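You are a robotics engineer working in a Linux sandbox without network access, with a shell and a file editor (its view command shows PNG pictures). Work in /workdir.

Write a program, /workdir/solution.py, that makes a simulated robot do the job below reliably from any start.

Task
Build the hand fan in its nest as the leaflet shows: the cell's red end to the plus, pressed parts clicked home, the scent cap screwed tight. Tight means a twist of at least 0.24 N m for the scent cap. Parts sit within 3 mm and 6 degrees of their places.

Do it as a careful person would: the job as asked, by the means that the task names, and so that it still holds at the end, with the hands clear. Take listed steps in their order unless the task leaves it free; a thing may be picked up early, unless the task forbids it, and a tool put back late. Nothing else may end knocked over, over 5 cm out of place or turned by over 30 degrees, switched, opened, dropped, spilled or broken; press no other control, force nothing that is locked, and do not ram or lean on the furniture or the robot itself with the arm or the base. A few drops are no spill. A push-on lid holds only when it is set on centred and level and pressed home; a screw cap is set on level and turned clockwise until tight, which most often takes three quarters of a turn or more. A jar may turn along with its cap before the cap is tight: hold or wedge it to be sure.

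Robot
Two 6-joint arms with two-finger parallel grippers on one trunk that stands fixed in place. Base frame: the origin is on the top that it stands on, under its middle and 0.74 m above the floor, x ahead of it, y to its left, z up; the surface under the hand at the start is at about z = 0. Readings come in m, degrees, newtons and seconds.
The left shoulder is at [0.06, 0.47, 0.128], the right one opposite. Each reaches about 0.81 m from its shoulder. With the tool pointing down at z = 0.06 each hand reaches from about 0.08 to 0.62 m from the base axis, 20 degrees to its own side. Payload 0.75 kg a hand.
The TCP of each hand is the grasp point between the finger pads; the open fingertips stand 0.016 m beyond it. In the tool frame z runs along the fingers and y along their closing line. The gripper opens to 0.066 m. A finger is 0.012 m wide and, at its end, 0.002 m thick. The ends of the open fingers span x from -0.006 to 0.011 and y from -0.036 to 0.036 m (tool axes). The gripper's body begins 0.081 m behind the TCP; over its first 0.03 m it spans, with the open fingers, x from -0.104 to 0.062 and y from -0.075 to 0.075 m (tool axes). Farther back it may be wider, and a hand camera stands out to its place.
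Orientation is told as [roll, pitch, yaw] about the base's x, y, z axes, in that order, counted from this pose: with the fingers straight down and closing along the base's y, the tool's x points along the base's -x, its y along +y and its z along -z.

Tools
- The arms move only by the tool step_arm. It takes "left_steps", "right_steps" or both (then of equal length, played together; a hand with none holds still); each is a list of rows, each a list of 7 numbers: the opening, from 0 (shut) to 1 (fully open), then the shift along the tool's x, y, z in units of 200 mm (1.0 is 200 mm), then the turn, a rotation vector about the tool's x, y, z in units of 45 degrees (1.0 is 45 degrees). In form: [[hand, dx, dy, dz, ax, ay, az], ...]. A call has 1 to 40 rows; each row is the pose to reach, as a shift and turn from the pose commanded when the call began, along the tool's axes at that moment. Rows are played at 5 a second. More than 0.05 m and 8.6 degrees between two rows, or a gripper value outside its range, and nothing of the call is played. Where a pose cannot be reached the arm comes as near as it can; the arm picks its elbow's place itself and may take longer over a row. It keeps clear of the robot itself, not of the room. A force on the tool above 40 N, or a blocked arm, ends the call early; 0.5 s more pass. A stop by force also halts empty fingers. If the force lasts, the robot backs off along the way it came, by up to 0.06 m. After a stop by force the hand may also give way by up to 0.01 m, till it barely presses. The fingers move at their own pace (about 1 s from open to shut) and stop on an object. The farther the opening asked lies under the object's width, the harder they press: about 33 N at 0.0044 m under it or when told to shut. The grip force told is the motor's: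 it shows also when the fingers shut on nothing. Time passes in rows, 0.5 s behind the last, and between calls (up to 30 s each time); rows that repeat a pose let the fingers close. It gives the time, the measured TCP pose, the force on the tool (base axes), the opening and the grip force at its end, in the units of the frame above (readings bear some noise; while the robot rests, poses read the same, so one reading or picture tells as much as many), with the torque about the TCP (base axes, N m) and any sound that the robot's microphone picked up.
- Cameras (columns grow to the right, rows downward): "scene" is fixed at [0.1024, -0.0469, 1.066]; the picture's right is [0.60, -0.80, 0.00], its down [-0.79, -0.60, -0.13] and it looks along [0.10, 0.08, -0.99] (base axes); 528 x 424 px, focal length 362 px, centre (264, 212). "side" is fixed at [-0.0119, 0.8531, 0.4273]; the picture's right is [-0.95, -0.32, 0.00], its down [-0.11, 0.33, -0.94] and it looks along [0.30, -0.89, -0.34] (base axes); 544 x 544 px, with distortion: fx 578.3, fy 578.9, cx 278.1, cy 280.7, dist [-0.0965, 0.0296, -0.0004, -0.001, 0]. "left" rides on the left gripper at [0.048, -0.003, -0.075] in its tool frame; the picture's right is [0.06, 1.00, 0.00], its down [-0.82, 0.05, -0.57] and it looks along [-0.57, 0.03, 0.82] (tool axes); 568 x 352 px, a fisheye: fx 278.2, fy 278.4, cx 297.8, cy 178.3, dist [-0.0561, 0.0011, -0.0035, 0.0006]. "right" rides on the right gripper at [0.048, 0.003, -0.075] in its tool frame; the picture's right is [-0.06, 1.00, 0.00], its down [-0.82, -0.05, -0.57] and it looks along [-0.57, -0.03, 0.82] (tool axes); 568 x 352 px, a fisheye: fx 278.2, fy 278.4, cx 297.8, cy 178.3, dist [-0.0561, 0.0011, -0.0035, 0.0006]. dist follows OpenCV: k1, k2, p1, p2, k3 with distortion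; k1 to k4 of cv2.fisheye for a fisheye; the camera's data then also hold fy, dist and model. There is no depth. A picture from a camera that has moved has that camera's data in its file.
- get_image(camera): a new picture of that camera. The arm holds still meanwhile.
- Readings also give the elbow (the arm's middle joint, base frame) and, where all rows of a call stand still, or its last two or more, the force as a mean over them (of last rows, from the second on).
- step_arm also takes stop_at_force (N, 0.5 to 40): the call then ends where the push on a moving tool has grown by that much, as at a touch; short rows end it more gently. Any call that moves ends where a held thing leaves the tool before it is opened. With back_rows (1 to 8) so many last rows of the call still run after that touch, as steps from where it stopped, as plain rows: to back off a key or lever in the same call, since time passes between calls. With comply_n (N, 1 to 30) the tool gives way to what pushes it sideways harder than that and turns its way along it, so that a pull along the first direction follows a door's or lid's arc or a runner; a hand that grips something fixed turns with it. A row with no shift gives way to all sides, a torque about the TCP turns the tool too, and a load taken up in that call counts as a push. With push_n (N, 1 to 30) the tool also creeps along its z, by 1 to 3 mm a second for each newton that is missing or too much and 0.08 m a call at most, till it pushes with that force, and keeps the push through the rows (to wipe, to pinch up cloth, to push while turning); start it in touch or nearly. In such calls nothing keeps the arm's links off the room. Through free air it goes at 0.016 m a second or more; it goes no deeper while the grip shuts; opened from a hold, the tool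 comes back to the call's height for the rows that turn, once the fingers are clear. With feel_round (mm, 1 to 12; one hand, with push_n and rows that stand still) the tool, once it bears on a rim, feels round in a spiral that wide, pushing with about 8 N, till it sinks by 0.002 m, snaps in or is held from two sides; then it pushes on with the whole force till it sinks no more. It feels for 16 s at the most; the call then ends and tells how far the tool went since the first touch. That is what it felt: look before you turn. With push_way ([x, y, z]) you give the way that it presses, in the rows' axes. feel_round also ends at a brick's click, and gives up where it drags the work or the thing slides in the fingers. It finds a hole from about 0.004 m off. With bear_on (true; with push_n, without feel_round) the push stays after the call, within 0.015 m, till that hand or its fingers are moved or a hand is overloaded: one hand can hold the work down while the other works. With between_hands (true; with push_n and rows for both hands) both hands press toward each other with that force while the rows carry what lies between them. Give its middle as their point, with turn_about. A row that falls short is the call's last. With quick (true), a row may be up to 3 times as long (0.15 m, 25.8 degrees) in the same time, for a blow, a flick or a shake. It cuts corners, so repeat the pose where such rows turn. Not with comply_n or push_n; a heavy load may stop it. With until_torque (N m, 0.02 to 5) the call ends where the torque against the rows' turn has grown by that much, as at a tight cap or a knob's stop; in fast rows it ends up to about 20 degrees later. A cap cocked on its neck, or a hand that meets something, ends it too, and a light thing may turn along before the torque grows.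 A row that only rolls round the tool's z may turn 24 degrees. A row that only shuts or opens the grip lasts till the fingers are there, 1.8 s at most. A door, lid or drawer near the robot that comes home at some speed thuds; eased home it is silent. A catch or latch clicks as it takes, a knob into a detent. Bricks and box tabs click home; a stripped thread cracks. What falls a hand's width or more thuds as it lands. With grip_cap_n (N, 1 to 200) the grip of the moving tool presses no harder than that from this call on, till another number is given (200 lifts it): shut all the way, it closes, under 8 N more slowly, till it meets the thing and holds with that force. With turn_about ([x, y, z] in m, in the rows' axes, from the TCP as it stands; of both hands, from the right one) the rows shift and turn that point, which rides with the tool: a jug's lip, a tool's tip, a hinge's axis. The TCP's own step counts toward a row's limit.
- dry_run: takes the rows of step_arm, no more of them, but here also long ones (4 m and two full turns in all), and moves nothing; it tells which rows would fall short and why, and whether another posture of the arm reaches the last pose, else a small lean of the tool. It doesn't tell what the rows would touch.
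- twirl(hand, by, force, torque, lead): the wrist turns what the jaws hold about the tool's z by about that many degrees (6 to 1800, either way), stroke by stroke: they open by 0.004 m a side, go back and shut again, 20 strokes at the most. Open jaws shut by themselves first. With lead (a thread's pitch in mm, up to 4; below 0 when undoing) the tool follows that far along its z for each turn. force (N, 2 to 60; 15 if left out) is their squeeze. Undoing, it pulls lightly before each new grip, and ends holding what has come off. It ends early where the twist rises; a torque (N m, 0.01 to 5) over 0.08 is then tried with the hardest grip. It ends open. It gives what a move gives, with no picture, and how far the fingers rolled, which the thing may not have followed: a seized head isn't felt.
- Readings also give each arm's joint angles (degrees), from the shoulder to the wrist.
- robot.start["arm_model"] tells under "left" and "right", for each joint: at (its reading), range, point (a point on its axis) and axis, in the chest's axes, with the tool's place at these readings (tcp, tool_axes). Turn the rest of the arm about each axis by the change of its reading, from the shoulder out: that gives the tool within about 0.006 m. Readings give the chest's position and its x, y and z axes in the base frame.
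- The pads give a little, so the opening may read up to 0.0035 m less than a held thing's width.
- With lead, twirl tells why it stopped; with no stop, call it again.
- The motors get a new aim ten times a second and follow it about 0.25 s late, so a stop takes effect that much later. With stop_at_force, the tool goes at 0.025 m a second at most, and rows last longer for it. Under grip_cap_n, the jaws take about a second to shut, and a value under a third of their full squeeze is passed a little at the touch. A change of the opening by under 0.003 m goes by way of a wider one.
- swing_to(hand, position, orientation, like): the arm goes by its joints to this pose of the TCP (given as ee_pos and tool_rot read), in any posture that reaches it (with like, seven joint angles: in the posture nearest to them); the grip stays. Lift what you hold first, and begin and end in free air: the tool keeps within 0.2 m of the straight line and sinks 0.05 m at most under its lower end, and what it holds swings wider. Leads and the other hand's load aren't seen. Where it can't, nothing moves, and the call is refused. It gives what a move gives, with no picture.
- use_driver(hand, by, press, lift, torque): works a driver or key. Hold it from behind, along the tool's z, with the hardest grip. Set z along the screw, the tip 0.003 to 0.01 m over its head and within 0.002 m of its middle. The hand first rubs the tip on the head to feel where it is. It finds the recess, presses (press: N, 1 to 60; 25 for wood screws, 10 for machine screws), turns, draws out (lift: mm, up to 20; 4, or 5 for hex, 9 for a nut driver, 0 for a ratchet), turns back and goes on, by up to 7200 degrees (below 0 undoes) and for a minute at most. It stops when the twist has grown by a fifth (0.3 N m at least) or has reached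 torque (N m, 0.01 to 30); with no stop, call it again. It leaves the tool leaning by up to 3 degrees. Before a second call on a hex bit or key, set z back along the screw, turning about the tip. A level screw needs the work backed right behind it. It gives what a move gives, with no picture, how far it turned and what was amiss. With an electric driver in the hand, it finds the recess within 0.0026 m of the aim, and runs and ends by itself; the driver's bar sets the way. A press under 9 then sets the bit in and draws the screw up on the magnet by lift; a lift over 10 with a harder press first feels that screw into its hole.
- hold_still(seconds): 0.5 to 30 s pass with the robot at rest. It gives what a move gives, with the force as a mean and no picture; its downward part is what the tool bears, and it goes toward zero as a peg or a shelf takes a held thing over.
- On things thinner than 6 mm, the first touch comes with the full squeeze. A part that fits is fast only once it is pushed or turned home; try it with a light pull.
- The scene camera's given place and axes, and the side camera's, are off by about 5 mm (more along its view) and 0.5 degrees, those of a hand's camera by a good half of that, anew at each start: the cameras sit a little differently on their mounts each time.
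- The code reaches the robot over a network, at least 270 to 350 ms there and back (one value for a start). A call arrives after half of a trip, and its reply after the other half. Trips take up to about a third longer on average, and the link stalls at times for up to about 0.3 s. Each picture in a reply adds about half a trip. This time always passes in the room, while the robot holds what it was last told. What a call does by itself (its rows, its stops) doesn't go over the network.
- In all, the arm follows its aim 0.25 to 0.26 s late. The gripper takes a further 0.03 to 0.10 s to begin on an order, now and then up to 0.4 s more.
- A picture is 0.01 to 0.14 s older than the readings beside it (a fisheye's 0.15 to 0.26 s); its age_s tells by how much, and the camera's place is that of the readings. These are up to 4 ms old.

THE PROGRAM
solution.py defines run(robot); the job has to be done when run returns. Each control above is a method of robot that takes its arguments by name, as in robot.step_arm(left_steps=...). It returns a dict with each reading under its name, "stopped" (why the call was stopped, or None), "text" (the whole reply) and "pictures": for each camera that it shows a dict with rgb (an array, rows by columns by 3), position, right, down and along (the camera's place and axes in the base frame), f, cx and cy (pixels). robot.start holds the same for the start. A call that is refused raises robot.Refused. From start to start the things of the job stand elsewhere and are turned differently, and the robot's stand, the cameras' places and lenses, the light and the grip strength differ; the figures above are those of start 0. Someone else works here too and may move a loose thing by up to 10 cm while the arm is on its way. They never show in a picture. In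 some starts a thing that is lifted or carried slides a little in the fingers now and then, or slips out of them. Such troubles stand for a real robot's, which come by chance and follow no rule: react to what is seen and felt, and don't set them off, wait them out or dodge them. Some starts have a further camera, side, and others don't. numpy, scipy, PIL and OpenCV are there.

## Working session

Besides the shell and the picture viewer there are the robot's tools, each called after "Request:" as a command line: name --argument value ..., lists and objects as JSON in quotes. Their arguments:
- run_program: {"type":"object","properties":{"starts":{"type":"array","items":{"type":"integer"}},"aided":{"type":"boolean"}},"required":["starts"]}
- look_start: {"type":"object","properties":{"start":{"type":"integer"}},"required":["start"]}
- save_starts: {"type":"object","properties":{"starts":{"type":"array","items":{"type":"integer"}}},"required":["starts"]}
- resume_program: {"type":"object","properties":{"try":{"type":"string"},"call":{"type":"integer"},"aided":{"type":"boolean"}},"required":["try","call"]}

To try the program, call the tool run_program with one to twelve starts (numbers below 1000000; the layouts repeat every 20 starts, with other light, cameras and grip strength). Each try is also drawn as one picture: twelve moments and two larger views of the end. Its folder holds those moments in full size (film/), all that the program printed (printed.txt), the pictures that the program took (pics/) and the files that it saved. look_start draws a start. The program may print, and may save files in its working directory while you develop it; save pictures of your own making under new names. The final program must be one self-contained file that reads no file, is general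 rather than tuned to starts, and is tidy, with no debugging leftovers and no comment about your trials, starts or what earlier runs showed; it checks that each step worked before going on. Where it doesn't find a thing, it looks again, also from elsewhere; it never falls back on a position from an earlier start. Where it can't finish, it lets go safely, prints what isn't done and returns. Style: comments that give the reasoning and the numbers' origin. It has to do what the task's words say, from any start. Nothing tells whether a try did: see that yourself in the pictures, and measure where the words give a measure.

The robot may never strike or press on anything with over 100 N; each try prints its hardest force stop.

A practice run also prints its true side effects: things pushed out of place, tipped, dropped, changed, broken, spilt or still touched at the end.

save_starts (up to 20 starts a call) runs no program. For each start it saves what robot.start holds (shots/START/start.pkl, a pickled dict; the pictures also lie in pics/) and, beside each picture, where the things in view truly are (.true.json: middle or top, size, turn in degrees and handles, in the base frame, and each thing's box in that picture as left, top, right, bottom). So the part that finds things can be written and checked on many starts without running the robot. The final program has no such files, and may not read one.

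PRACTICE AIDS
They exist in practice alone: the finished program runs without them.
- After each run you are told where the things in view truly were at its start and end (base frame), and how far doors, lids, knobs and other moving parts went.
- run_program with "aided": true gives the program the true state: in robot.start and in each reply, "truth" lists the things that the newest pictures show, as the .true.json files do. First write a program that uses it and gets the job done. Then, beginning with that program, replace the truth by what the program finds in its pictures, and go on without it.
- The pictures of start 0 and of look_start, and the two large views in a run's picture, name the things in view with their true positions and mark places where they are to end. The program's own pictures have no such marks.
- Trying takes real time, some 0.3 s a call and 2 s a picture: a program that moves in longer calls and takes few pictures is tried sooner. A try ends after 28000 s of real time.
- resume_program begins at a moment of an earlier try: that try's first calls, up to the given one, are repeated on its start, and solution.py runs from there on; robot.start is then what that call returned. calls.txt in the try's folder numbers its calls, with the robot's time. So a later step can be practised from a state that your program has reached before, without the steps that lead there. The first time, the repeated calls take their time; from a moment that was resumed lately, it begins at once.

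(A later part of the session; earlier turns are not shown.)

```bash
cd /workdir && cat src/1*.py src/2*.py
```

```text
import itertools

import cv2
import numpy as np
from scipy.optimize import least_squares
from scipy.spatial.transform import Rotation

DEG = np.pi / 180
DOWN = np.diag([-1.0, 1.0, -1.0])  # the tool's axes at orientation [0, 0, 0]


# --------------------------------------------------------------------------------------
# Rigid motions. A pose is a 4 x 4 matrix, a twist is [shift, rotation vector].
# --------------------------------------------------------------------------------------

def pose(rotation=np.eye(3), place=(0, 0, 0)):
    result = np.eye(4)
    result[:3, :3] = rotation
    result[:3, 3] = place
    return result


def inverse(t):
    return pose(t[:3, :3].T, -t[:3, :3].T @ t[:3, 3])


def rotation_of(vector):
    return cv2.Rodrigues(np.asarray(vector, float))[0]


def vector_of(rotation):
    return Rotation.from_matrix(rotation).as_rotvec()


def from_twist(twist):
    return pose(rotation_of(twist[3:]), twist[:3])


def to_twist(t):
    return np.r_[t[:3, 3], vector_of(t[:3, :3])]


def apply(t, points):
    return np.asarray(points, float) @ t[:3, :3].T + t[:3, 3]


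def level(x=0.0, y=0.0, z=0.0, yaw=0.0):
    return pose(rotation_of([0, 0, yaw]), [x, y, z])


def shifted(t, x=0.0, y=0.0, z=0.0):
    return level(x, y, z) @ t


def yaw_of(t):
    return np.arctan2(t[1, 0] - t[0, 1], t[0, 0] + t[1, 1])


def tilt_of(t):
    return np.arccos(np.clip(t[2, 2], -1, 1))


def wrapped(angle):
    return (angle + np.pi) % (2 * np.pi) - np.pi


def pointing(yaw, lean):
    """Tool rotation with the closing line level and the fingers leaning toward `yaw`."""
    return rotation_of([0, 0, yaw]) @ rotation_of([0, -lean, 0]) @ DOWN


def adjoint(t):
    """Matrix that carries a small twist from the frame t into t's parent frame."""
    rotation = t[:3, :3]
    lever = np.cross(t[:3, 3], rotation.T).T
    return np.block([[rotation, lever], [np.zeros((3, 3)), rotation]])


def spread(across, up, tilt, yaw):
    """Covariance of a pose in its own frame, from deviations in mm and degrees."""
    return np.diag(np.array([across, across, up, tilt * DEG, tilt * DEG, yaw * DEG]) ** 2)


def nearest_rotation(matrix):
    u, _, vt = np.linalg.svd(np.asarray(matrix, float))
    return u @ vt


def unit(vectors):
    return vectors / (np.linalg.norm(vectors, axis=-1, keepdims=True) + 1e-12)


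# --------------------------------------------------------------------------------------
# Shapes: the edges by which a thing is measured, and the solids that hide edges and
# that the hand must keep clear of.
# --------------------------------------------------------------------------------------

BRIM = 2  # sign of a top face's edge: brighter than the wall under it, where that is seen


class Shape:
    """Edges carry a sign: +1 where the face on their left is the brighter, 0 if unknown."""

    def __init__(self):
        self.edges = np.zeros((0, 7))  # point, direction, sign
        self.drums = []                # (frame, radius, z0, z1): outlines depend on the view
        self.solids = []               # (frame, kind, sizes)
        self.box_of = (0,)             # number of solids, and their bounds

    def curve(self, points, sign=0):
        points = np.asarray(points, float)
        middles = (points[1:] + points[:-1]) / 2
        rows = np.c_[middles, unit(np.diff(points, axis=0)), np.full(len(middles), sign)]
        self.edges = np.vstack([self.edges, rows])
        return self

    def line(self, a, b, sign=0, step=2.0):
        count = int(np.linalg.norm(np.subtract(b, a)) / step + 1.37)
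        return self.curve(np.linspace(a, b, count + 1), sign)

    def oblong(self, x0, x1, y0, y1, z, sign=0, step=2.0):
        corners = [(x0, y0, z), (x1, y0, z), (x1, y1, z), (x0, y1, z)]
        for a, b in zip(corners, corners[1:] + corners[:1]):
            self.line(a, b, sign, step)
        return self

    def ring(self, radius, z, sign=0, at=(0, 0), step=2.0, arc=(0, 360)):
        count = max(8, int(radius * (arc[1] - arc[0]) * DEG / step + 0.37))
        angles = (arc[0] + (arc[1] - arc[0]) * (np.arange(count) + 0.5) / count) * DEG
        c, s, zero = np.cos(angles), np.sin(angles), np.zeros(count)
        rows = np.c_[at[0] + radius * c, at[1] + radius * s, zero + z, -s, c, zero, zero + sign]
        self.edges = np.vstack([self.edges, rows])
        return self

    def box(self, x0, x1, y0, y1, z0, z1):
        low, high = np.minimum((x0, y0, z0), (x1, y1, z1)), np.maximum((x0, y0, z0), (x1, y1, z1))
        self.solids.append((np.eye(4), "box", (low, high)))
        return self

    def tube(self, inner, outer, z0, z1, at=(0, 0), outline=False):
        self.solids.append((level(*at), "tube", (inner, outer, z0, z1)))
        if outline:
            self.drums.append((level(*at), outer, z0, z1))
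        return self

    def lattice(self, outer, z0, z1):
        """Blades or spokes: they take up room but hide little."""
        self.solids.append((np.eye(4), "lattice", (0, outer, z0, z1)))
        return self

    def add(self, other, place=np.eye(4), edges=True):
        if edges:
            e = other.edges
            moved = np.c_[apply(place, e[:, :3]), e[:, 3:6] @ place[:3, :3].T, e[:, 6]]
            self.edges = np.vstack([self.edges, moved])
            self.drums += [(place @ frame, *rest) for frame, *rest in other.drums]
        self.solids += [(place @ frame, *rest) for frame, *rest in other.solids]
        return self

    def edges_from(self, eye):
        """All edges, with the two outlines of each drum as they appear from `eye`."""
        rows = [self.edges.copy()]
        sign, view = rows[0][:, 6], eye - self.edges[:, :3]
        wall_seen = sign * (view[:, 0] * self.edges[:, 4] - view[:, 1] * self.edges[:, 3]) > 0
        sign[:] = np.where(np.abs(sign) == BRIM, np.sign(sign) * wall_seen, sign)
        for frame, radius, z0, z1 in self.drums:
            x, y, _ = apply(inverse(frame), eye)
            half = np.arccos(min(1.0, radius / max(np.hypot(x, y), 1e-6)))
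            count = int((z1 - z0) / 1.5 + 1.37)
            heights = z0 + (z1 - z0) * (np.arange(count) + 0.5) / count
            for angle in np.arctan2(y, x) + np.array([half, -half]):
                points = np.c_[np.tile(radius * np.array([np.cos(angle), np.sin(angle)]),
                                       (count, 1)), heights]
                rows.append(np.c_[apply(frame, points), np.tile(frame[:3, 2], (count, 1)),
                                  np.zeros(count)])
        return np.vstack(rows)

    def hides(self, points, eye):
        """Which points lie behind a solid. Solids are shrunk so as not to hide their own edges."""
        hidden, skin = np.zeros(len(points), bool), 0.25
        for frame, kind, sizes in self.solids:
            if kind == "lattice":
                continue
            back = inverse(frame)
            start = apply(back, points)
            way = apply(back, eye) - start
            way[np.abs(way) < 1e-9] = 1e-9
            if kind == "box":
                a, b = (sizes[0] + skin - start) / way, (sizes[1] - skin - start) / way
                enter, leave = np.minimum(a, b).max(1), np.maximum(a, b).min(1)
                hidden |= np.maximum(enter, 0) < np.minimum(leave, 1)
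                continue
            inner, outer, z0, z1 = sizes
            a, b = (z0 + skin - start[:, 2]) / way[:, 2], (z1 - skin - start[:, 2]) / way[:, 2]
            speed = (way[:, :2] ** 2).sum(1)
            nearest = -(start[:, :2] * way[:, :2]).sum(1) / speed
            miss = ((start[:, :2] + nearest[:, None] * way[:, :2]) ** 2).sum(1)
            chord = np.sqrt(np.maximum((outer - skin) ** 2 - miss, 0) / speed)
            enter = np.maximum.reduce([np.minimum(a, b), nearest - chord, 0 * a])
            leave = np.minimum.reduce([np.maximum(a, b), nearest + chord, 0 * a + 1])
            bore = np.sqrt(np.maximum((inner + skin * (inner > 0)) ** 2 - miss, 0) / speed)
            hidden |= (enter < leave) & ((enter < nearest - bore) | (leave > nearest + bore))
        return hidden

    def bounds(self):
        """Opposite corners of a box around all solids."""
        if self.box_of[0] != len(self.solids):
            corners = []
            for frame, kind, sizes in self.solids:
                low, high = sizes if kind == "box" else ((-sizes[1], -sizes[1], sizes[2]),
                                                         (sizes[1], sizes[1], sizes[3]))
                corners += list(apply(frame, list(itertools.product(*zip(low, high)))))
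            self.box_of = len(self.solids), np.min(corners, 0), np.max(corners, 0)
        return self.box_of[1:]

    def distance(self, points):
        """Distance from each point to the nearest solid; below 0 inside one."""
        least = np.full(len(points), np.inf)
        for frame, kind, sizes in self.solids:
            p = apply(inverse(frame), points)
            if kind == "box":
                out = np.maximum(sizes[0] - p, p - sizes[1])
            else:
                inner, outer, z0, z1 = sizes
                r = np.hypot(p[:, 0], p[:, 1])
                out = np.c_[np.maximum(r - outer, inner - r if inner else -np.inf),
                            np.maximum(z0 - p[:, 2], p[:, 2] - z1)]
            least = np.minimum(least, np.linalg.norm(np.maximum(out, 0), axis=1)
                               + np.minimum(out.max(1), 0))
        return least


# The sizes below were measured in close-ups of the parts from several sides. Each part's
# origin is on the table under it; the shell's and the nest's is the middle of the head,
# with the handle along -x.

def nest_shape():
    s = Shape().oblong(-150.8, 52.2, -52.2, 52.2, 8.6, step=4).box(-150.8, 52.2, -52.2, 52.2, 0, 8.6)
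    s.ring(42.3, 17.3, step=3).ring(35.2, 17.3, step=3).tube(35.2, 42.3, 8.6, 17.3)
    s.box(-128.7, -108.4, -22, 22, 8.6, 23)
    for side in (1, -1):
        s.line((-128.7, side * 28.2, 32.2), (-108.4, side * 28.2, 32.2))
        s.box(-128.7, -108.4, side * 22, side * 28.2, 8.6, 32.2)
    for x in (-128.7, -108.4):
        s.line((x, -20, 23), (x, 20, 23))
    return s


def shell_shape():
    s = Shape().ring(35.1, 34, BRIM, arc=(-140, 140)).ring(31.95, 34, -1).ring(35.1, 1.4, step=3)
    s.tube(31.95, 35.1, 0, 34, outline=True).tube(0, 32, 0, 4)
    s.ring(16.65, 13, 1).ring(11.9, 13, -1).tube(12.3, 16.6, 4, 13)            # motor seat
    s.line((-37.5, 21, 34), (-37.5, -21, 34), 1).box(-37.5, -32, -21, 21, 14, 34)  # neck
    s.line((-140, 21, 30.2), (-140, -21, 30.2), BRIM)
    s.line((-137.7, 18.8, 30.2), (-137.7, -18.8, 30.2), -1)
    s.box(-140, -137.7, -21, 21, 17, 30.2).box(-140, -37.5, -19, 19, 14, 16.8)
    for side in (1, -1):
        s.line((-40, side * 21.1, 30.2), (-140, side * 21.1, 30.2), side * BRIM)
        s.line((-40, side * 18.8, 30.2), (-137.7, side * 18.8, 30.2), -side)
        s.line((-40, side * 21.1, 17.9), (-140, side * 21.1, 17.9), step=4)
        s.box(-140, -37.5, side * 18.8, side * 21.1, 17.9, 30.2)
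        s.tube(0, 2.8, 17, 25, at=(-47, side * 11)).tube(0, 1.5, 25, 31, at=(-47, side * 11))
        for x in (-126, -90):                                                  # cell cradles
            s.oblong(x, x + 4.2, *sorted((side * 9.65, side * 12.15)), 27.1, 1)
            s.box(x, x + 4.2, side * 9.65, side * 12.15, 17, 27.1)
    s.ring(8.55, 17.9, 1, at=(-56, 0)).ring(5.05, 17.9, -1, at=(-56, 0))        # key hole
    s.oblong(-70, -66.9, -13, 13, 25.05, 1).box(-70, -66.9, -13, 13, 17, 25)    # board rib
    for x0, x1 in ((-133.8, -132), (-80.9, -78.05)):                           # contacts
        s.oblong(x0, x1, -5.1, 5.1, 29.6).box(x0, x1, -5.1, 5.1, 17, 29.6)
    return s


def motor_shape():
    """Its bare side mirrors the bench, so only the dark foot and the top make edges."""
    s = Shape().ring(12, 15.4, BRIM, step=1.2).ring(12, 1, -1).tube(0, 12, 0, 15.4)
    s.ring(3.65, 16.6, step=1.2).tube(0, 3.65, 15.4, 16.6)
    return s.tube(0, 1.45, 16.6, 26.6, outline=True).ring(1.45, 26.6, 1)


def impeller_shape():
    s = Shape().ring(11.7, 15.6, BRIM, step=1.5).tube(0, 11.7, 0, 15.6).lattice(28.7, 2, 9.3)
    t = np.linspace(0, 1, 9)[:, None]
    parabola = np.hstack([(1 - t) * (1 - 2 * t), 4 * t * (1 - t), t * (2 * t - 1)])
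    # A blade's high edge, tip and low edge, each through three (radius, degrees, z) points.
    outline = ([(13, -1.1, 9.4), (19.4, 1.9, 9.3), (25.85, 12.5, 9.5)],
               [(25.85, 12.5, 9.5), (28.7, -15.6, 7.2), (26.15, -43.7, 2.5)],
               [(26.15, -43.7, 2.5), (19.6, -47.5, 2.5), (13, -49.6, 2.4)])
    for blade, points in itertools.product(range(5), outline):
        radius, angle, z = (parabola @ points).T
        angle = (angle + 72 * blade) * DEG
        s.curve(np.c_[radius * np.cos(angle), radius * np.sin(angle), z - 0.4], -1)
    return s


def key_shape():
    s = Shape().ring(7.5, 12, step=1).ring(7.5, 5.4, step=1).ring(4.7, 0, step=1)
    return s.tube(0, 7.5, 5.4, 12, outline=True).tube(0, 4.7, 0, 5.4, outline=True)


def board_shape():
    s = Shape().oblong(-14, 14, -15, 15, 1.65, BRIM, 1.5).oblong(-14, 14, -15, 15, 0, -1, 1.5)
    s.box(-14, 14, -15, 15, 0, 1.65)
    for y in (-11, 11):                                                        # pin holes
        s.oblong(7.2, 10.8, y - 1.8, y + 1.8, 1.65, -BRIM, 1.2)
    for sides, top, sign in (((-6.35, 6.35, -6.35, 6.35), 10.75, 1),           # pot
                             ((-13.2, -8.2, -12, -3), 4.55, 1),                # plug
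                             ((-12.85, -8.4, 3.8, 12.45), 3, 0)):              # chip
        s.oblong(*sides, top, sign, 1.3).box(*sides, 1.65, top)
    s.tube(0, 3.75, 10.75, 19.4, outline=True).tube(0, 2.7, 19.4, 26.1, outline=True)
    return s.ring(2.7, 26.1, 1, step=1.2)


def cell_shape():
    """The red end points along +x."""
    s = Shape().tube(0, 9.05, -24.7, 23.8, outline=True)
    for z in (-24.7, 15.8, 23.8):
        s.ring(9.05, z, step=1.2)
    return Shape().add(s, pose(rotation_of([0, 90 * DEG, 0]), [0, 0, 9]))


def cover_shape():
    s = Shape().oblong(-51, 51, -21, 21, 5.6, step=3).box(-51, 51, -21, 21, 5.6, 15.75)
    s.box(-49.9, 49.1, -18, 18, 15.75, 19.6).box(-48, 48, -18.5, 18.5, 0, 5.6)
    s.oblong(28.55, 37.35, -4.4, 4.4, 19.6, -BRIM, 1)
    for side, end in ((1, 49.1), (-1, -49.9)):
        s.line((51, side * 21, 15.75), (-51, side * 21, 15.75), side * BRIM, 3)
        s.line((end, -14, 19.6), (end, 14, 19.6), side * BRIM)
        s.line((side * 51, -18, 17.8), (side * 51, 18, 17.8), side * BRIM)
    return s


def grille_shape():
    s = Shape().ring(35.1, 16.1, BRIM).ring(30.05, 16.1, -1).ring(35.1, 6.1)
    s.tube(30.05, 35.1, 6.1, 16.1, outline=True).tube(29, 31.5, 0, 6.1).lattice(30, 12, 16)
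    s.ring(15.1, 24.6, 1).tube(0, 15.1, 14, 24.6, outline=True)
    return s.ring(11.55, 29.15, 1).ring(9.55, 29.15, -1).tube(9.55, 11.55, 24.6, 29.15)


def disc_shape(radius, low, high):
    """Both rims are rounded off; `low` and `high` are where the straight side ends."""
    s = Shape().ring(radius, high, BRIM, step=1.2).ring(radius, low, step=1.5)
    return s.tube(0, radius, 0, high, outline=True)


def cap_shape():
    """Like the motor's, its side is a mirror."""
    return Shape().ring(14.95, 12.2, BRIM, step=1.2).tube(0, 14.95, 0, 12.2)


def leaflet_shape():
    """A tent card, from the middle of its front foot; it leans back by 36 degrees."""
    return Shape().add(Shape().box(-2, 160, -212, 212, 0, 328), pose(rotation_of([0, 36 * DEG, 0])))


# Tints as View.tints gives them, read off the parts in pictures under various light.
GREY, LILAC, PINK, YELLOW = (0.66, 0.25), (0.72, 0.48), (1.17, 0.49), (0.72, -0.42)
GREEN, BLUE = (0.0, -0.2), (0.35, 0.5)
REDDER, BRIGHTER, DARKER = (1, 0, 0), (0, 0, 1), (0, 0, -1)


class Part:
    """A part of the fan: how it looks, where it is held, and where it goes."""

    def __init__(self, name, shape, tint, seat, entry, grip, width, clicks=False,
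                 grip_yaws=None, mark=None, looks=0):
        self.name, self.shape, self.tint = name, shape, tint
        self.seat = level(seat[0], 0, seat[1])  # its pose in the shell's frame when it is home
        self.entry = entry                      # how far above the seat it first can touch
        self.grip = np.array([grip[0], 0, grip[1]])  # where the fingertips go
        self.width, self.clicks = width, clicks
        self.round = grip_yaws is None          # it may be held and seated at any turn
        self.grip_yaws = np.radians(range(0, 360, 20) if self.round else grip_yaws)
        self.mark = mark                        # a spot whose tint tells its ends apart
        self.looks = looks if self.round else 1  # turns in a circle that look alike; 0 for any
        self.place = None                       # where it lies, as far as that is known
        self.origin = None                      # where it was last taken up
        self.fitted = False
        self.botched = []                       # tool poses from which taking it up has failed
        edges = shape.edges_from(np.array([1e3, 0, 0]))[:, :3]
        self.points = edges[::len(edges) // 80 + 1]
        self.top = edges[:, 2].max()
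        self.radius = np.hypot(edges[:, 0], edges[:, 1]).max()

    def yaws(self, step):
        """The turns to try when looking for it."""
        return np.radians(np.arange(0, 360 / self.looks, step) if self.looks else [0])

    def grasp(self, yaw, lean):
        """The tool's pose in the part's frame. A leaning fingertip's corner dips by 5 mm sin."""
        rotation = pointing(yaw, lean)
        return pose(rotation, self.grip + (0, 0, 5 * abs(np.sin(lean))) - rotation @ FINGERTIP)


def parts_of_the_fan():
    """In the leaflet's order."""
    ends, sides = (0, 180), (0, 90, 180, 270)
    return [
        Part("front shell", shell_shape(), LILAC + (0.05,), (0, 0), 10, (-52, 20), 42, False, ends),
        Part("motor", motor_shape(), (0.7, 0.15, 0.55), (0, 6.4), 7, (0, 10), 24, True),
        Part("five-blade impeller", impeller_shape(), GREY + (0.75,), (0, 24.5), 10, (0, 10), 23.4,
             True, looks=5),
        Part("power key", key_shape(), GREY + (0.42,), (-56, 12), 7, (0, 9), 15),
        Part("speed board", board_shape(), BLUE + (-0.05,), (-56, 25), 6, (0, 6.2), 12.7, False,
             sides, ((-10.7, -7.5, 4.55), BRIGHTER)),
        Part("short cell", cell_shape(), GREEN + (0.5,), (-106, 19), 10, (0, 7), 18, True,
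             ends, ((20, 0, 18), REDDER)),
        Part("handle cover", cover_shape(), LILAC + (0.6,), (-89, 24.6), 6, (0, 8), 42, True,
             ends, ((33, 0, 19.6), DARKER)),
        Part("speed wheel", disc_shape(9.05, 0.8, 10.5), PINK + (0.2,), (-56, 44.5), 7, (0, 4), 18,
             True),
        Part("back grille", grille_shape(), LILAC + (0.15,), (0, 28), 6, (0, 18), 30, True),
        Part("scent pad", disc_shape(8.5, 0.75, 9.25), YELLOW + (0.7,), (0, 52.5), 5, (0, 5.5), 17),
        Part("scent cap", cap_shape(), GREY + (0.7,), (0, 52.6), 9, (0, 5), 30),
    ]
```

```bash
cd /workdir && cat src/30*.py src/40*.py
```

```text
# --------------------------------------------------------------------------------------
# Pictures, and fitting a shape's edges to them.
# --------------------------------------------------------------------------------------

class Lens:
    """OpenCV's fisheye or radial model, as the picture's data name it."""

    def __init__(self, picture):
        self.focal = np.array([picture["f"], picture.get("fy", picture["f"])], float)
        self.centre = np.array([picture["cx"], picture["cy"]], float)
        self.fisheye = picture.get("model") == "fisheye"
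        self.k = np.array(picture.get("dist", np.zeros(5)), float)

    def project(self, points):
        x, y, z, k = points[..., 0], points[..., 1], points[..., 2], self.k
        if self.fisheye:
            r = np.hypot(x, y) + 1e-9
            angle = np.minimum(np.arctan2(r, z), 1.5)
            a2 = angle * angle
            gain = angle * (1 + a2 * (k[0] + a2 * (k[1] + a2 * (k[2] + a2 * k[3])))) / r
        else:
            z = np.maximum(z, 1.0)
            r2 = np.minimum((x * x + y * y) / (z * z), 1.5)
            gain = (1 + r2 * (k[0] + r2 * (k[1] + r2 * k[4]))) / z
        return np.stack([x * gain, y * gain], -1) * self.focal + self.centre


def sample(image, pixels, mode=cv2.INTER_LINEAR):
    """The image's values at an array of (column, row) places; 0 outside it."""
    flat = np.asarray(pixels, np.float32).reshape(-1, 2)
    padded = np.zeros((-(-max(len(flat), 1) // 1024) * 1024, 2), np.float32)
    padded[:len(flat)] = flat
    values = cv2.remap(image, padded.reshape(-1, 1024, 2), None, mode)
    return values.reshape((-1,) + image.shape[2:])[:len(flat)].reshape(
        pixels.shape[:-1] + image.shape[2:])


class Fit:
    """A pose found in a picture, its covariance, and how well the edges bear it out."""

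    def __init__(self, place, covariance, support, count):
        self.place, self.covariance, self.support, self.count = place, covariance, support, count


class View:
    """One picture. Poses handed to its methods are those of a shape in the camera's frame."""

    def __init__(self, picture, camera):
        self.lens = Lens(picture)
        self.camera = camera  # the camera's pose in the base frame
        self.rgb = np.asarray(picture["rgb"])[..., :3]
        self.image = cv2.GaussianBlur(self.rgb.astype(np.float32), (0, 0), 0.6)
        self.usable = np.zeros(self.rgb.shape[:2], np.uint8)
        self.usable[3:-3, 3:-3] = 1

    def shows(self, points):
        pixels = self.lens.project(points)
        return (sample(self.usable, pixels, cv2.INTER_NEAREST) > 0) & (points[..., 2] > 10)

    def tints(self, points):
        """Log red over green, blue over green, and green at some points, less the mat's own.

        The green mat fills most of any picture of the bench, and so cancels cast and brightness.
        """
        logs = np.log(self.image + 12)
        tints = np.dstack([logs[..., 0] - logs[..., 1], logs[..., 2] - logs[..., 1], logs[..., 1]])
        mat = (tints[..., 0] < -0.3) & (tints[..., 1] < 0) & (self.usable > 0)
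        mat = np.median(tints[mat], 0) if mat.sum() > 500 else (-0.66, -0.26, 4.7)
        return sample(tints, self.lens.project(points)) - mat

    def visible_edges(self, shape, place, screens=()):
        """The shape's edges that neither it nor the (shape, pose) pairs in `screens` hide."""
        eye = inverse(place)[:3, 3]
        edges = shape.edges_from(eye)
        edges = edges[self.shows(apply(place, edges[:, :3]))]
        edges = edges[~shape.hides(edges[:, :3], eye)]
        for other, other_place in screens:
            back = inverse(other_place)
            edges = edges[~other.hides(apply(back @ place, edges[:, :3]), back[:3, 3])]
        return edges

    def trace(self, edges, place):
        """Pixels of the edges, and unit normals that point to each edge's left face."""
        points = apply(place, edges[:, :3])
        pixels = self.lens.project(points)
        along = unit(self.lens.project(points + 0.1 * edges[:, 3:6] @ place[:3, :3].T) - pixels)
        return pixels, np.c_[along[:, 1], -along[:, 0]]

    def steps(self, pixels, normals, signs, reach):
        """Offset and height of the best colour step within `reach` px along each normal."""
        offsets = np.arange(-reach - 1, reach + 1.01, 0.5)
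        line = pixels[:, None] + normals[:, None] * offsets[:, None]
        along = normals[:, None, ::-1] * (1.2, -1.2)
        profile = sum(sample(self.image, line + k * along) for k in (-1, 0, 1)) / 3
        slope = profile[:, 2:] - profile[:, :-2]
        height = np.linalg.norm(slope, axis=2) / np.sqrt(3)
        offsets, middle = offsets[2:-2], height[:, 1:-1]
        merit = np.sqrt(middle) * np.exp(-0.5 * (offsets / (0.7 * reach)) ** 2)
        merit *= (middle >= height[:, 2:]) & (middle > height[:, :-2])
        merit *= slope[:, 1:-1].sum(2) * signs[:, None] >= 0
        best, rows = merit.argmax(1), np.arange(len(pixels))
        a, b, c = (height[rows, best + k] for k in range(3))
        peak = np.clip(0.25 * (a - c) / np.minimum(a - 2 * b + c, -1e-6), -0.25, 0.25)
        return offsets[best] + peak, np.where(merit.max(1) > 0, b, 0)

    def refine(self, shape, place, prior, covariance, screens=(), reaches=(5, 4, 3, 2, 2)):
        """Gauss-Newton fit of the edges from `place` on, held by a Gaussian prior."""
        stiffness = np.linalg.inv(covariance)
        edges = self.visible_edges(shape, place, screens)
        if len(edges) < 8:
            return Fit(prior, covariance, 0.0, len(edges))
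        for reach in reaches:
            pixels, normals = self.trace(edges, place)
            offsets, heights = self.steps(pixels, normals, edges[:, 6], reach)
            found = pixels + normals * offsets[:, None]
            # Steps under 2.5 grey levels are grain; from 12 on a step counts in full.
            trust = np.clip((heights - 2.5) / 9.5, 0, 1)
            scale = max(0.4, reach / 5)
            for _ in range(3):
                points = apply(place, edges[:, :3])
                pixels = self.lens.project(points)
                error = ((found - pixels) * normals).sum(1)
                slide = np.stack([((self.lens.project(points + 0.01 * axis) - pixels)
                                   * normals).sum(1) / 0.01 for axis in place[:3, :3].T], 1)
                jacobian = np.c_[slide, np.cross(edges[:, :3], slide)]
                # Neighbouring samples share their errors, hence twice the scale as deviation.
                weight = trust / (1 + (error / scale) ** 2) / (2 * scale) ** 2
                normal = jacobian.T @ (jacobian * weight[:, None]) + stiffness
                pull = jacobian.T @ (weight * error) - stiffness @ to_twist(inverse(prior) @ place)
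                place = place @ from_twist(np.linalg.solve(normal, pull))
        # A few edges fit almost anywhere, so fewer than 25 cannot give full support.
        support = np.sum((np.abs(error) < 0.9) & (heights > 4)) / max(len(edges), 25)
        return Fit(place, np.linalg.inv(normal), support, len(edges))

    def search(self, shape, place, reach, yaws=(0.0,), screens=(), keep=3):
        """The level shifts (within `reach` mm) and turns of `place` that meet the most edges."""
        blurred = cv2.GaussianBlur(self.image, (0, 0), 1.1)
        gradient = np.dstack([cv2.Sobel(blurred, cv2.CV_32F, 1, 0) / 8,
                              cv2.Sobel(blurred, cv2.CV_32F, 0, 1) / 8])
        pitch = 2.0 * np.linalg.norm(place[:3, 3]) / self.lens.focal[0]  # 2 px on the shape
        line = np.arange(-(reach // pitch), reach // pitch + 1) * pitch
        shifts = np.array([(x, y, 0) for x in line for y in line])
        results = []
        for yaw in yaws:
            turned = place @ level(yaw=yaw)
            edges = self.visible_edges(shape, turned, screens)
            if len(edges) < 8:
                continue
            edges = edges[::len(edges) // 120 + 1]
            _, normals = self.trace(edges, turned)
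            pixels = self.lens.project(apply(turned, edges[:, :3])
                                       + (shifts @ place[:3, :3].T)[:, None])
            slope = (sample(gradient[..., :3].copy(), pixels) * normals[:, :1]
                     + sample(gradient[..., 3:].copy(), pixels) * normals[:, 1:])
            height = np.linalg.norm(slope, axis=2) * (slope.sum(2) * edges[:, 6] >= 0)
            merit = (height / (height + 10)).mean(1).reshape(len(line), -1).astype(np.float32)
            peaks = np.flatnonzero(merit >= cv2.dilate(merit, np.ones((3, 3))))
            for index in peaks[np.argsort(-merit.flat[peaks])[:keep]]:
                results.append((merit.flat[index], place @ level(*shifts[index], yaw)))
        return [found for _, found in sorted(results, key=lambda r: -r[0])[:keep]]


# --------------------------------------------------------------------------------------
# The arm. All motion is planned in joint angles, where sag and friction are simple.
# --------------------------------------------------------------------------------------

FULL_OPENING = 66.0
FINGERTIP = np.array([3.8, 0.0, 16.0])  # middle of the two fingertips in the tool frame
# N mm of torque for each radian between a joint and its command, from pressing on the table.
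JOINT_STIFFNESS = np.array([200e3, 200e3, 220e3, 60e3, 68e3, 17e3])


class Interrupted(Exception):
    """A move ended early, or the arm is not where it was sent."""


class Chain:
    """Forward and inverse kinematics from the robot's own arm model."""

    JOINTS = [0, 1, 3, 4, 5, 6]  # the third of the seven listed joints is a dummy

    def __init__(self, model, chest):
        self.home = np.radians(model["at"])[self.JOINTS]
        self.limits = np.radians(model["range"])[self.JOINTS]
        self.points = apply(chest, 1000 * np.array(model["point"])[self.JOINTS])
        self.axes = unit(np.array(model["axis"])[self.JOINTS]) @ chest[:3, :3].T
        self.tool = chest @ pose(nearest_rotation(np.transpose(model["tool_axes"])),
                                 1000 * np.array(model["tcp"]))
        self.shoulder = self.points[1]

    def frames(self, q):
        """The tool's pose, and each joint's axis and a point on it."""
        rotation, shift = np.eye(3), np.zeros(3)
        axes, points = np.empty((6, 3)), np.empty((6, 3))
        for k in range(6):
            axes[k], points[k] = rotation @ self.axes[k], rotation @ self.points[k] + shift
            rotation = rotation @ rotation_of(self.axes[k] * (q[k] - self.home[k]))
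            shift = points[k] - rotation @ self.points[k]
        return pose(rotation, shift) @ self.tool, axes, points

    def forward(self, q):
        return self.frames(q)[0]

    def jacobian(self, q):
        tool, axes, points = self.frames(q)
        return tool, np.vstack([np.cross(axes, tool[:3, 3] - points).T, axes.T])

    def solve(self, goal, q):
        """The joint angles for `goal` that are reached from q; None if there are none."""
        q = np.array(q, float)
        scale = np.array([1, 1, 1, 200, 200, 200])
        for _ in range(25):
            tool, jacobian = self.jacobian(q)
            error = scale * np.r_[goal[:3, 3] - tool[:3, 3],
                                  vector_of(goal[:3, :3] @ tool[:3, :3].T)]
            if np.abs(error).max() < 0.005:
                return q
            jacobian = jacobian * scale[:, None]
            step = np.linalg.solve(jacobian.T @ jacobian + 4 * np.eye(6), jacobian.T @ error)
            q += step * min(1.0, 0.5 / np.abs(step).max())
            q[2] = max(q[2], 2 * DEG)  # the elbow bends one way only
        return None


class Arm:
    """`q` are the joint angles as the motors read them; the links stand at q + `zero_error`."""

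    def __init__(self, robot, side):
        self.robot, self.side = robot, side
        self.sign = 1 if side == "left" else -1
        start = robot.start
        chest = pose(nearest_rotation(np.transpose(start["chest axes"])),
                     1000 * np.array(start["chest position"]))
        self.chain = Chain(start["arm_model"][side], chest)
        self.zero_error = np.zeros(6)
        self.mount = None          # the camera's pose in the tool frame
        self.opening = FULL_OPENING
        self.learnt = np.zeros((6, 2))  # what the model lacks of each joint's sag and friction
        self.doubt = np.tile(np.diag([0.2 * DEG, 0.15 * DEG]) ** 2, (6, 1, 1))
        self.bearing = np.zeros(6)      # the share of the command that presses down
        self.heard = []
        self.load = None                # (part, its pose in the tool frame)
        self.read(start)
        self.command, self.in_step = self.q.copy(), False

    # ---- state

    def read(self, reply):
        side = self.side
        rotation = Rotation.from_euler("xyz", reply[side + "_tool_rot"], degrees=True).as_matrix()
        reading = pose(rotation @ DOWN, 1000 * np.array(reply[side + "_ee_pos"]))
        # Joints (to 0.1 degrees) and pose (to 0.1 mm and degrees) together give q more finely.
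        q = np.radians(reply[side + "_joint angles"])[Chain.JOINTS]
        tool, jacobian = self.chain.jacobian(q)
        error = np.r_[reading[:3, 3] - tool[:3, 3], vector_of(reading[:3, :3] @ tool[:3, :3].T)]
        weighted = jacobian.T * np.repeat([1, 1 / DEG ** 2], 3)
        self.q = q + np.linalg.solve(weighted @ jacobian + np.eye(6) / DEG ** 2, weighted @ error)
        self.force = np.array(reply.get(side + "_mean force", reply[side + "_force"]))
        self.torque = np.array(reply[side + "_torque"])
        self.width = 1000 * reply[side + "_width"]
        self.squeeze = reply[side + "_grasp_force"]
        self.heard += [line[7:] for line in reply["text"].splitlines() if line.startswith("heard: ")]
        self.reply = reply

    def tool(self, q=None):
        return self.chain.forward((self.q if q is None else q) + self.zero_error)

    def reach(self, goal, q):
        """Joint angles for a pose, in the posture of q; None if out of range."""
        q = self.chain.solve(goal, q + self.zero_error)
        if q is None or (q < self.chain.limits[:, 0] + 5 * DEG).any() or (
                q > self.chain.limits[:, 1] - 5 * DEG).any():
            return None
        return q - self.zero_error

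    def near(self, goal, q=None):
        q = self.reach(goal, self.q if q is None else q)
        if q is None:
            raise Interrupted("a pose is out of reach")
        return q

    def posture(self, goal):
        """Joint angles for a pose with the elbow up and the wrist down; None if out of range."""
        wrist = goal[:3, 3] - 200 * goal[:3, 2] - self.chain.shoulder  # 200 mm behind the TCP
        if np.linalg.norm(wrist) > 600:
            return None
        home, q = self.chain.tool, self.chain.home.copy()
        reach = home[:3, 3] - self.chain.shoulder
        swing = wrapped(np.arctan2(wrist[1], wrist[0]) - np.arctan2(reach[1], reach[0]))
        q[0] += swing * np.sign(self.chain.axes[0, 2])
        roll = yaw_of(goal @ pose(DOWN)) - yaw_of(home @ pose(DOWN)) - swing
        q[5] = wrapped(q[5] + roll * np.sign(self.chain.axes[5, 2]))
        q = self.chain.solve(goal, q)
        if q is None:
            return None
        q[5] = wrapped(q[5])
        room = np.minimum(q - self.chain.limits[:, 0], self.chain.limits[:, 1] - q)
        return q - self.zero_error if room.min() > 12 * DEG and q[4] > 12 * DEG else None

    # ---- sag and friction

    def lead(self, q, way):
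        """How far the command must lie beyond q for joints that come from the side `way`."""
        tool, _, points = self.chain.frames(q)
        out = np.linalg.norm((tool[:3, 3] - points[1])[:2])
        # Measured in free air: the shoulder's sag and friction grow with the reach.
        sag = np.array([0, -0.0029 * (out - 90), -0.5, 0, 0, 0])
        friction = np.array([0.22, 0.15 - 0.35 * sag[1], 0.3, 0.2, 0.1, 0.35])
        return sag * DEG + self.learnt[:, 0] + way * np.maximum(friction * DEG + self.learnt[:, 1], 0)

    def learn(self, miss, way, travel):
        """Kalman update after a free move: friction stays, the sag changes with the posture."""
        for k in np.flatnonzero(travel > 0.1 * DEG):
            doubt, row = self.doubt[k], np.array([1, way[k]])
            doubt[0, 0] += (0.02 * DEG + 0.004 * travel.max()) ** 2
            gain = doubt @ row / (row @ doubt @ row + (0.13 * DEG) ** 2)
            self.learnt[k] += gain * miss[k]
            doubt -= np.outer(gain, row @ doubt)

    def send(self, commands, openings=None, **options):
        """Play joint commands as rows, at most 40 to a call."""
        openings = [self.opening] * len(commands) if openings is None else openings
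        for first in range(0, len(commands), 40):
            back, rows = inverse(self.chain.forward(self.command)), []
            for command, opening in list(zip(commands, openings))[first:first + 40]:
                twist = to_twist(back @ self.chain.forward(command))
                rows.append([float(np.clip(opening / FULL_OPENING, 0, 1)),
                             *(twist[:3] / 200).tolist(), *(twist[3:] / (45 * DEG)).tolist()])
            self.order(self.robot.step_arm, **{self.side + "_steps": rows}, **options)
            self.command, self.opening = np.array(command), opening

    def order(self, control, **arguments):
        try:
            self.read(control(**arguments))
        except self.robot.Refused as refusal:
            raise Interrupted(f"the robot refuses a move ({refusal})") from None
        if self.reply["stopped"]:
            # After an early end, the commanded pose that rows count from is only roughly known.
            self.command, self.bearing = self.q + self.lead(self.q, 0), np.zeros(6)
            self.in_step = False
            raise Interrupted(self.reply["stopped"])

    def follow(self, path, force=None, **options):
        """Go through joint angles, each joint's command leading it by its sag and friction.

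        Near or in touch, give a force: the tool then also bears straight down with so many N.
        """
        before, command = self.q, self.command - self.bearing
        self.bearing = -(force or 0) * self.chain.jacobian(path[-1])[1][2] / JOINT_STIFFNESS
        anchor, way, commands = before.copy(), np.zeros(6), []
        for q in path:
            moves = np.abs(q - anchor) > 0.04 * DEG  # the others keep their command, and so stay
            way[moves], anchor[moves] = np.sign(q - anchor)[moves], q[moves]
            command = np.where(moves, q + self.lead(q, way), command)
            commands.append(command + self.bearing)
        self.send(self.spaced(commands), **options)
        miss = path[-1] - self.q
        if force is None:
            if np.abs(miss).max() > 2.5 * DEG:
                self.in_step = False
                raise Interrupted("the arm did not get where it was sent")
            self.learn(miss, way, np.abs(self.q - before))

    def spaced(self, commands, shift=42.0, turn=7.5 * DEG):
        """The commands, with more put between them where a row would be too long."""
        rows, last = [], self.command
        for command in commands:
            count = 1
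            while True:
                steps = np.linspace(last, command, count + 1)
                poses = [self.chain.forward(step) for step in steps]
                twists = np.array([to_twist(inverse(a) @ b) for a, b in zip(poses, poses[1:])])
                excess = max(np.linalg.norm(twists[:, :3], axis=1).max() / shift,
                             np.linalg.norm(twists[:, 3:], axis=1).max() / turn)
                if excess <= 1:
                    break
                count = max(count + 1, int(count * excess))
            rows += list(steps[1:])
            last = command
        return rows

    # ---- moves

    def swing(self, q):
        """Go by the robot's own joint move, after which the commanded pose is known again."""
        command = q + self.lead(q, np.sign(q - self.q))
        goal = self.chain.forward(command)
        angles = Rotation.from_matrix(goal[:3, :3] @ DOWN).as_euler("xyz", degrees=True)
        self.order(self.robot.swing_to, hand=self.side, position=(goal[:3, 3] / 1000).tolist(),
                   orientation=angles.tolist(), like=np.degrees(np.insert(command, 2, 0)).tolist())
        self.command, self.bearing, self.in_step = command, np.zeros(6), True

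    def straight(self, goal, step=12.0):
        """Joint angles along the straight line from the tool to `goal`."""
        start = self.tool()
        shift, turn = goal[:3, 3] - start[:3, 3], vector_of(goal[:3, :3] @ start[:3, :3].T)
        count = int(max(np.linalg.norm(shift) / step, np.linalg.norm(turn) / (6 * DEG))) + 1
        path = [self.q]
        for part in np.arange(1, count + 1) / count:
            path.append(self.near(pose(rotation_of(turn * part) @ start[:3, :3],
                                       start[:3, 3] + shift * part), path[-1]))
        return path[1:]

    def slide(self, goal, force=None):
        self.follow(self.straight(goal), force)

    def miss(self, goal, point=FINGERTIP):
        return apply(goal, point) - apply(self.tool(), point)

    def settle(self, goal, across, up, point=FINGERTIP):
        """Creep up on a pose: each move ends about 0.5 mm off, but the reading tells where.

        A stretched arm sticks and slips by a millimetre or more, so the demands ease with time.
        """
        for ease in np.maximum(np.arange(13) / 4, 1):
            miss = self.miss(goal, point)
            turn = np.linalg.norm(vector_of(goal[:3, :3] @ self.tool()[:3, :3].T))
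            if max(np.hypot(*miss[:2]) / across, abs(miss[2]) / up, turn / (0.8 * DEG)) < ease:
                return True
            self.slide(goal)
        return False

    def bear_down(self, goal, most, deepest):
        """Sink toward a pose, harder whenever the hand stops, up to `most` N; returns its height."""
        force, height = 0, -self.miss(goal)[2]
        while force <= most and height > deepest:
            self.slide(shifted(goal, z=height - 2), force)
            before, height = height, -self.miss(goal)[2]
            force += 2 * (before - height < 0.6)
        return height

    def jaws(self, opening, **options):
        self.send([self.command] * 2, [opening] * 2, **options)

    def rest(self):
        """Let the arm come to rest: a hand camera's picture is up to 0.26 s old."""
        self.send([self.command])
```

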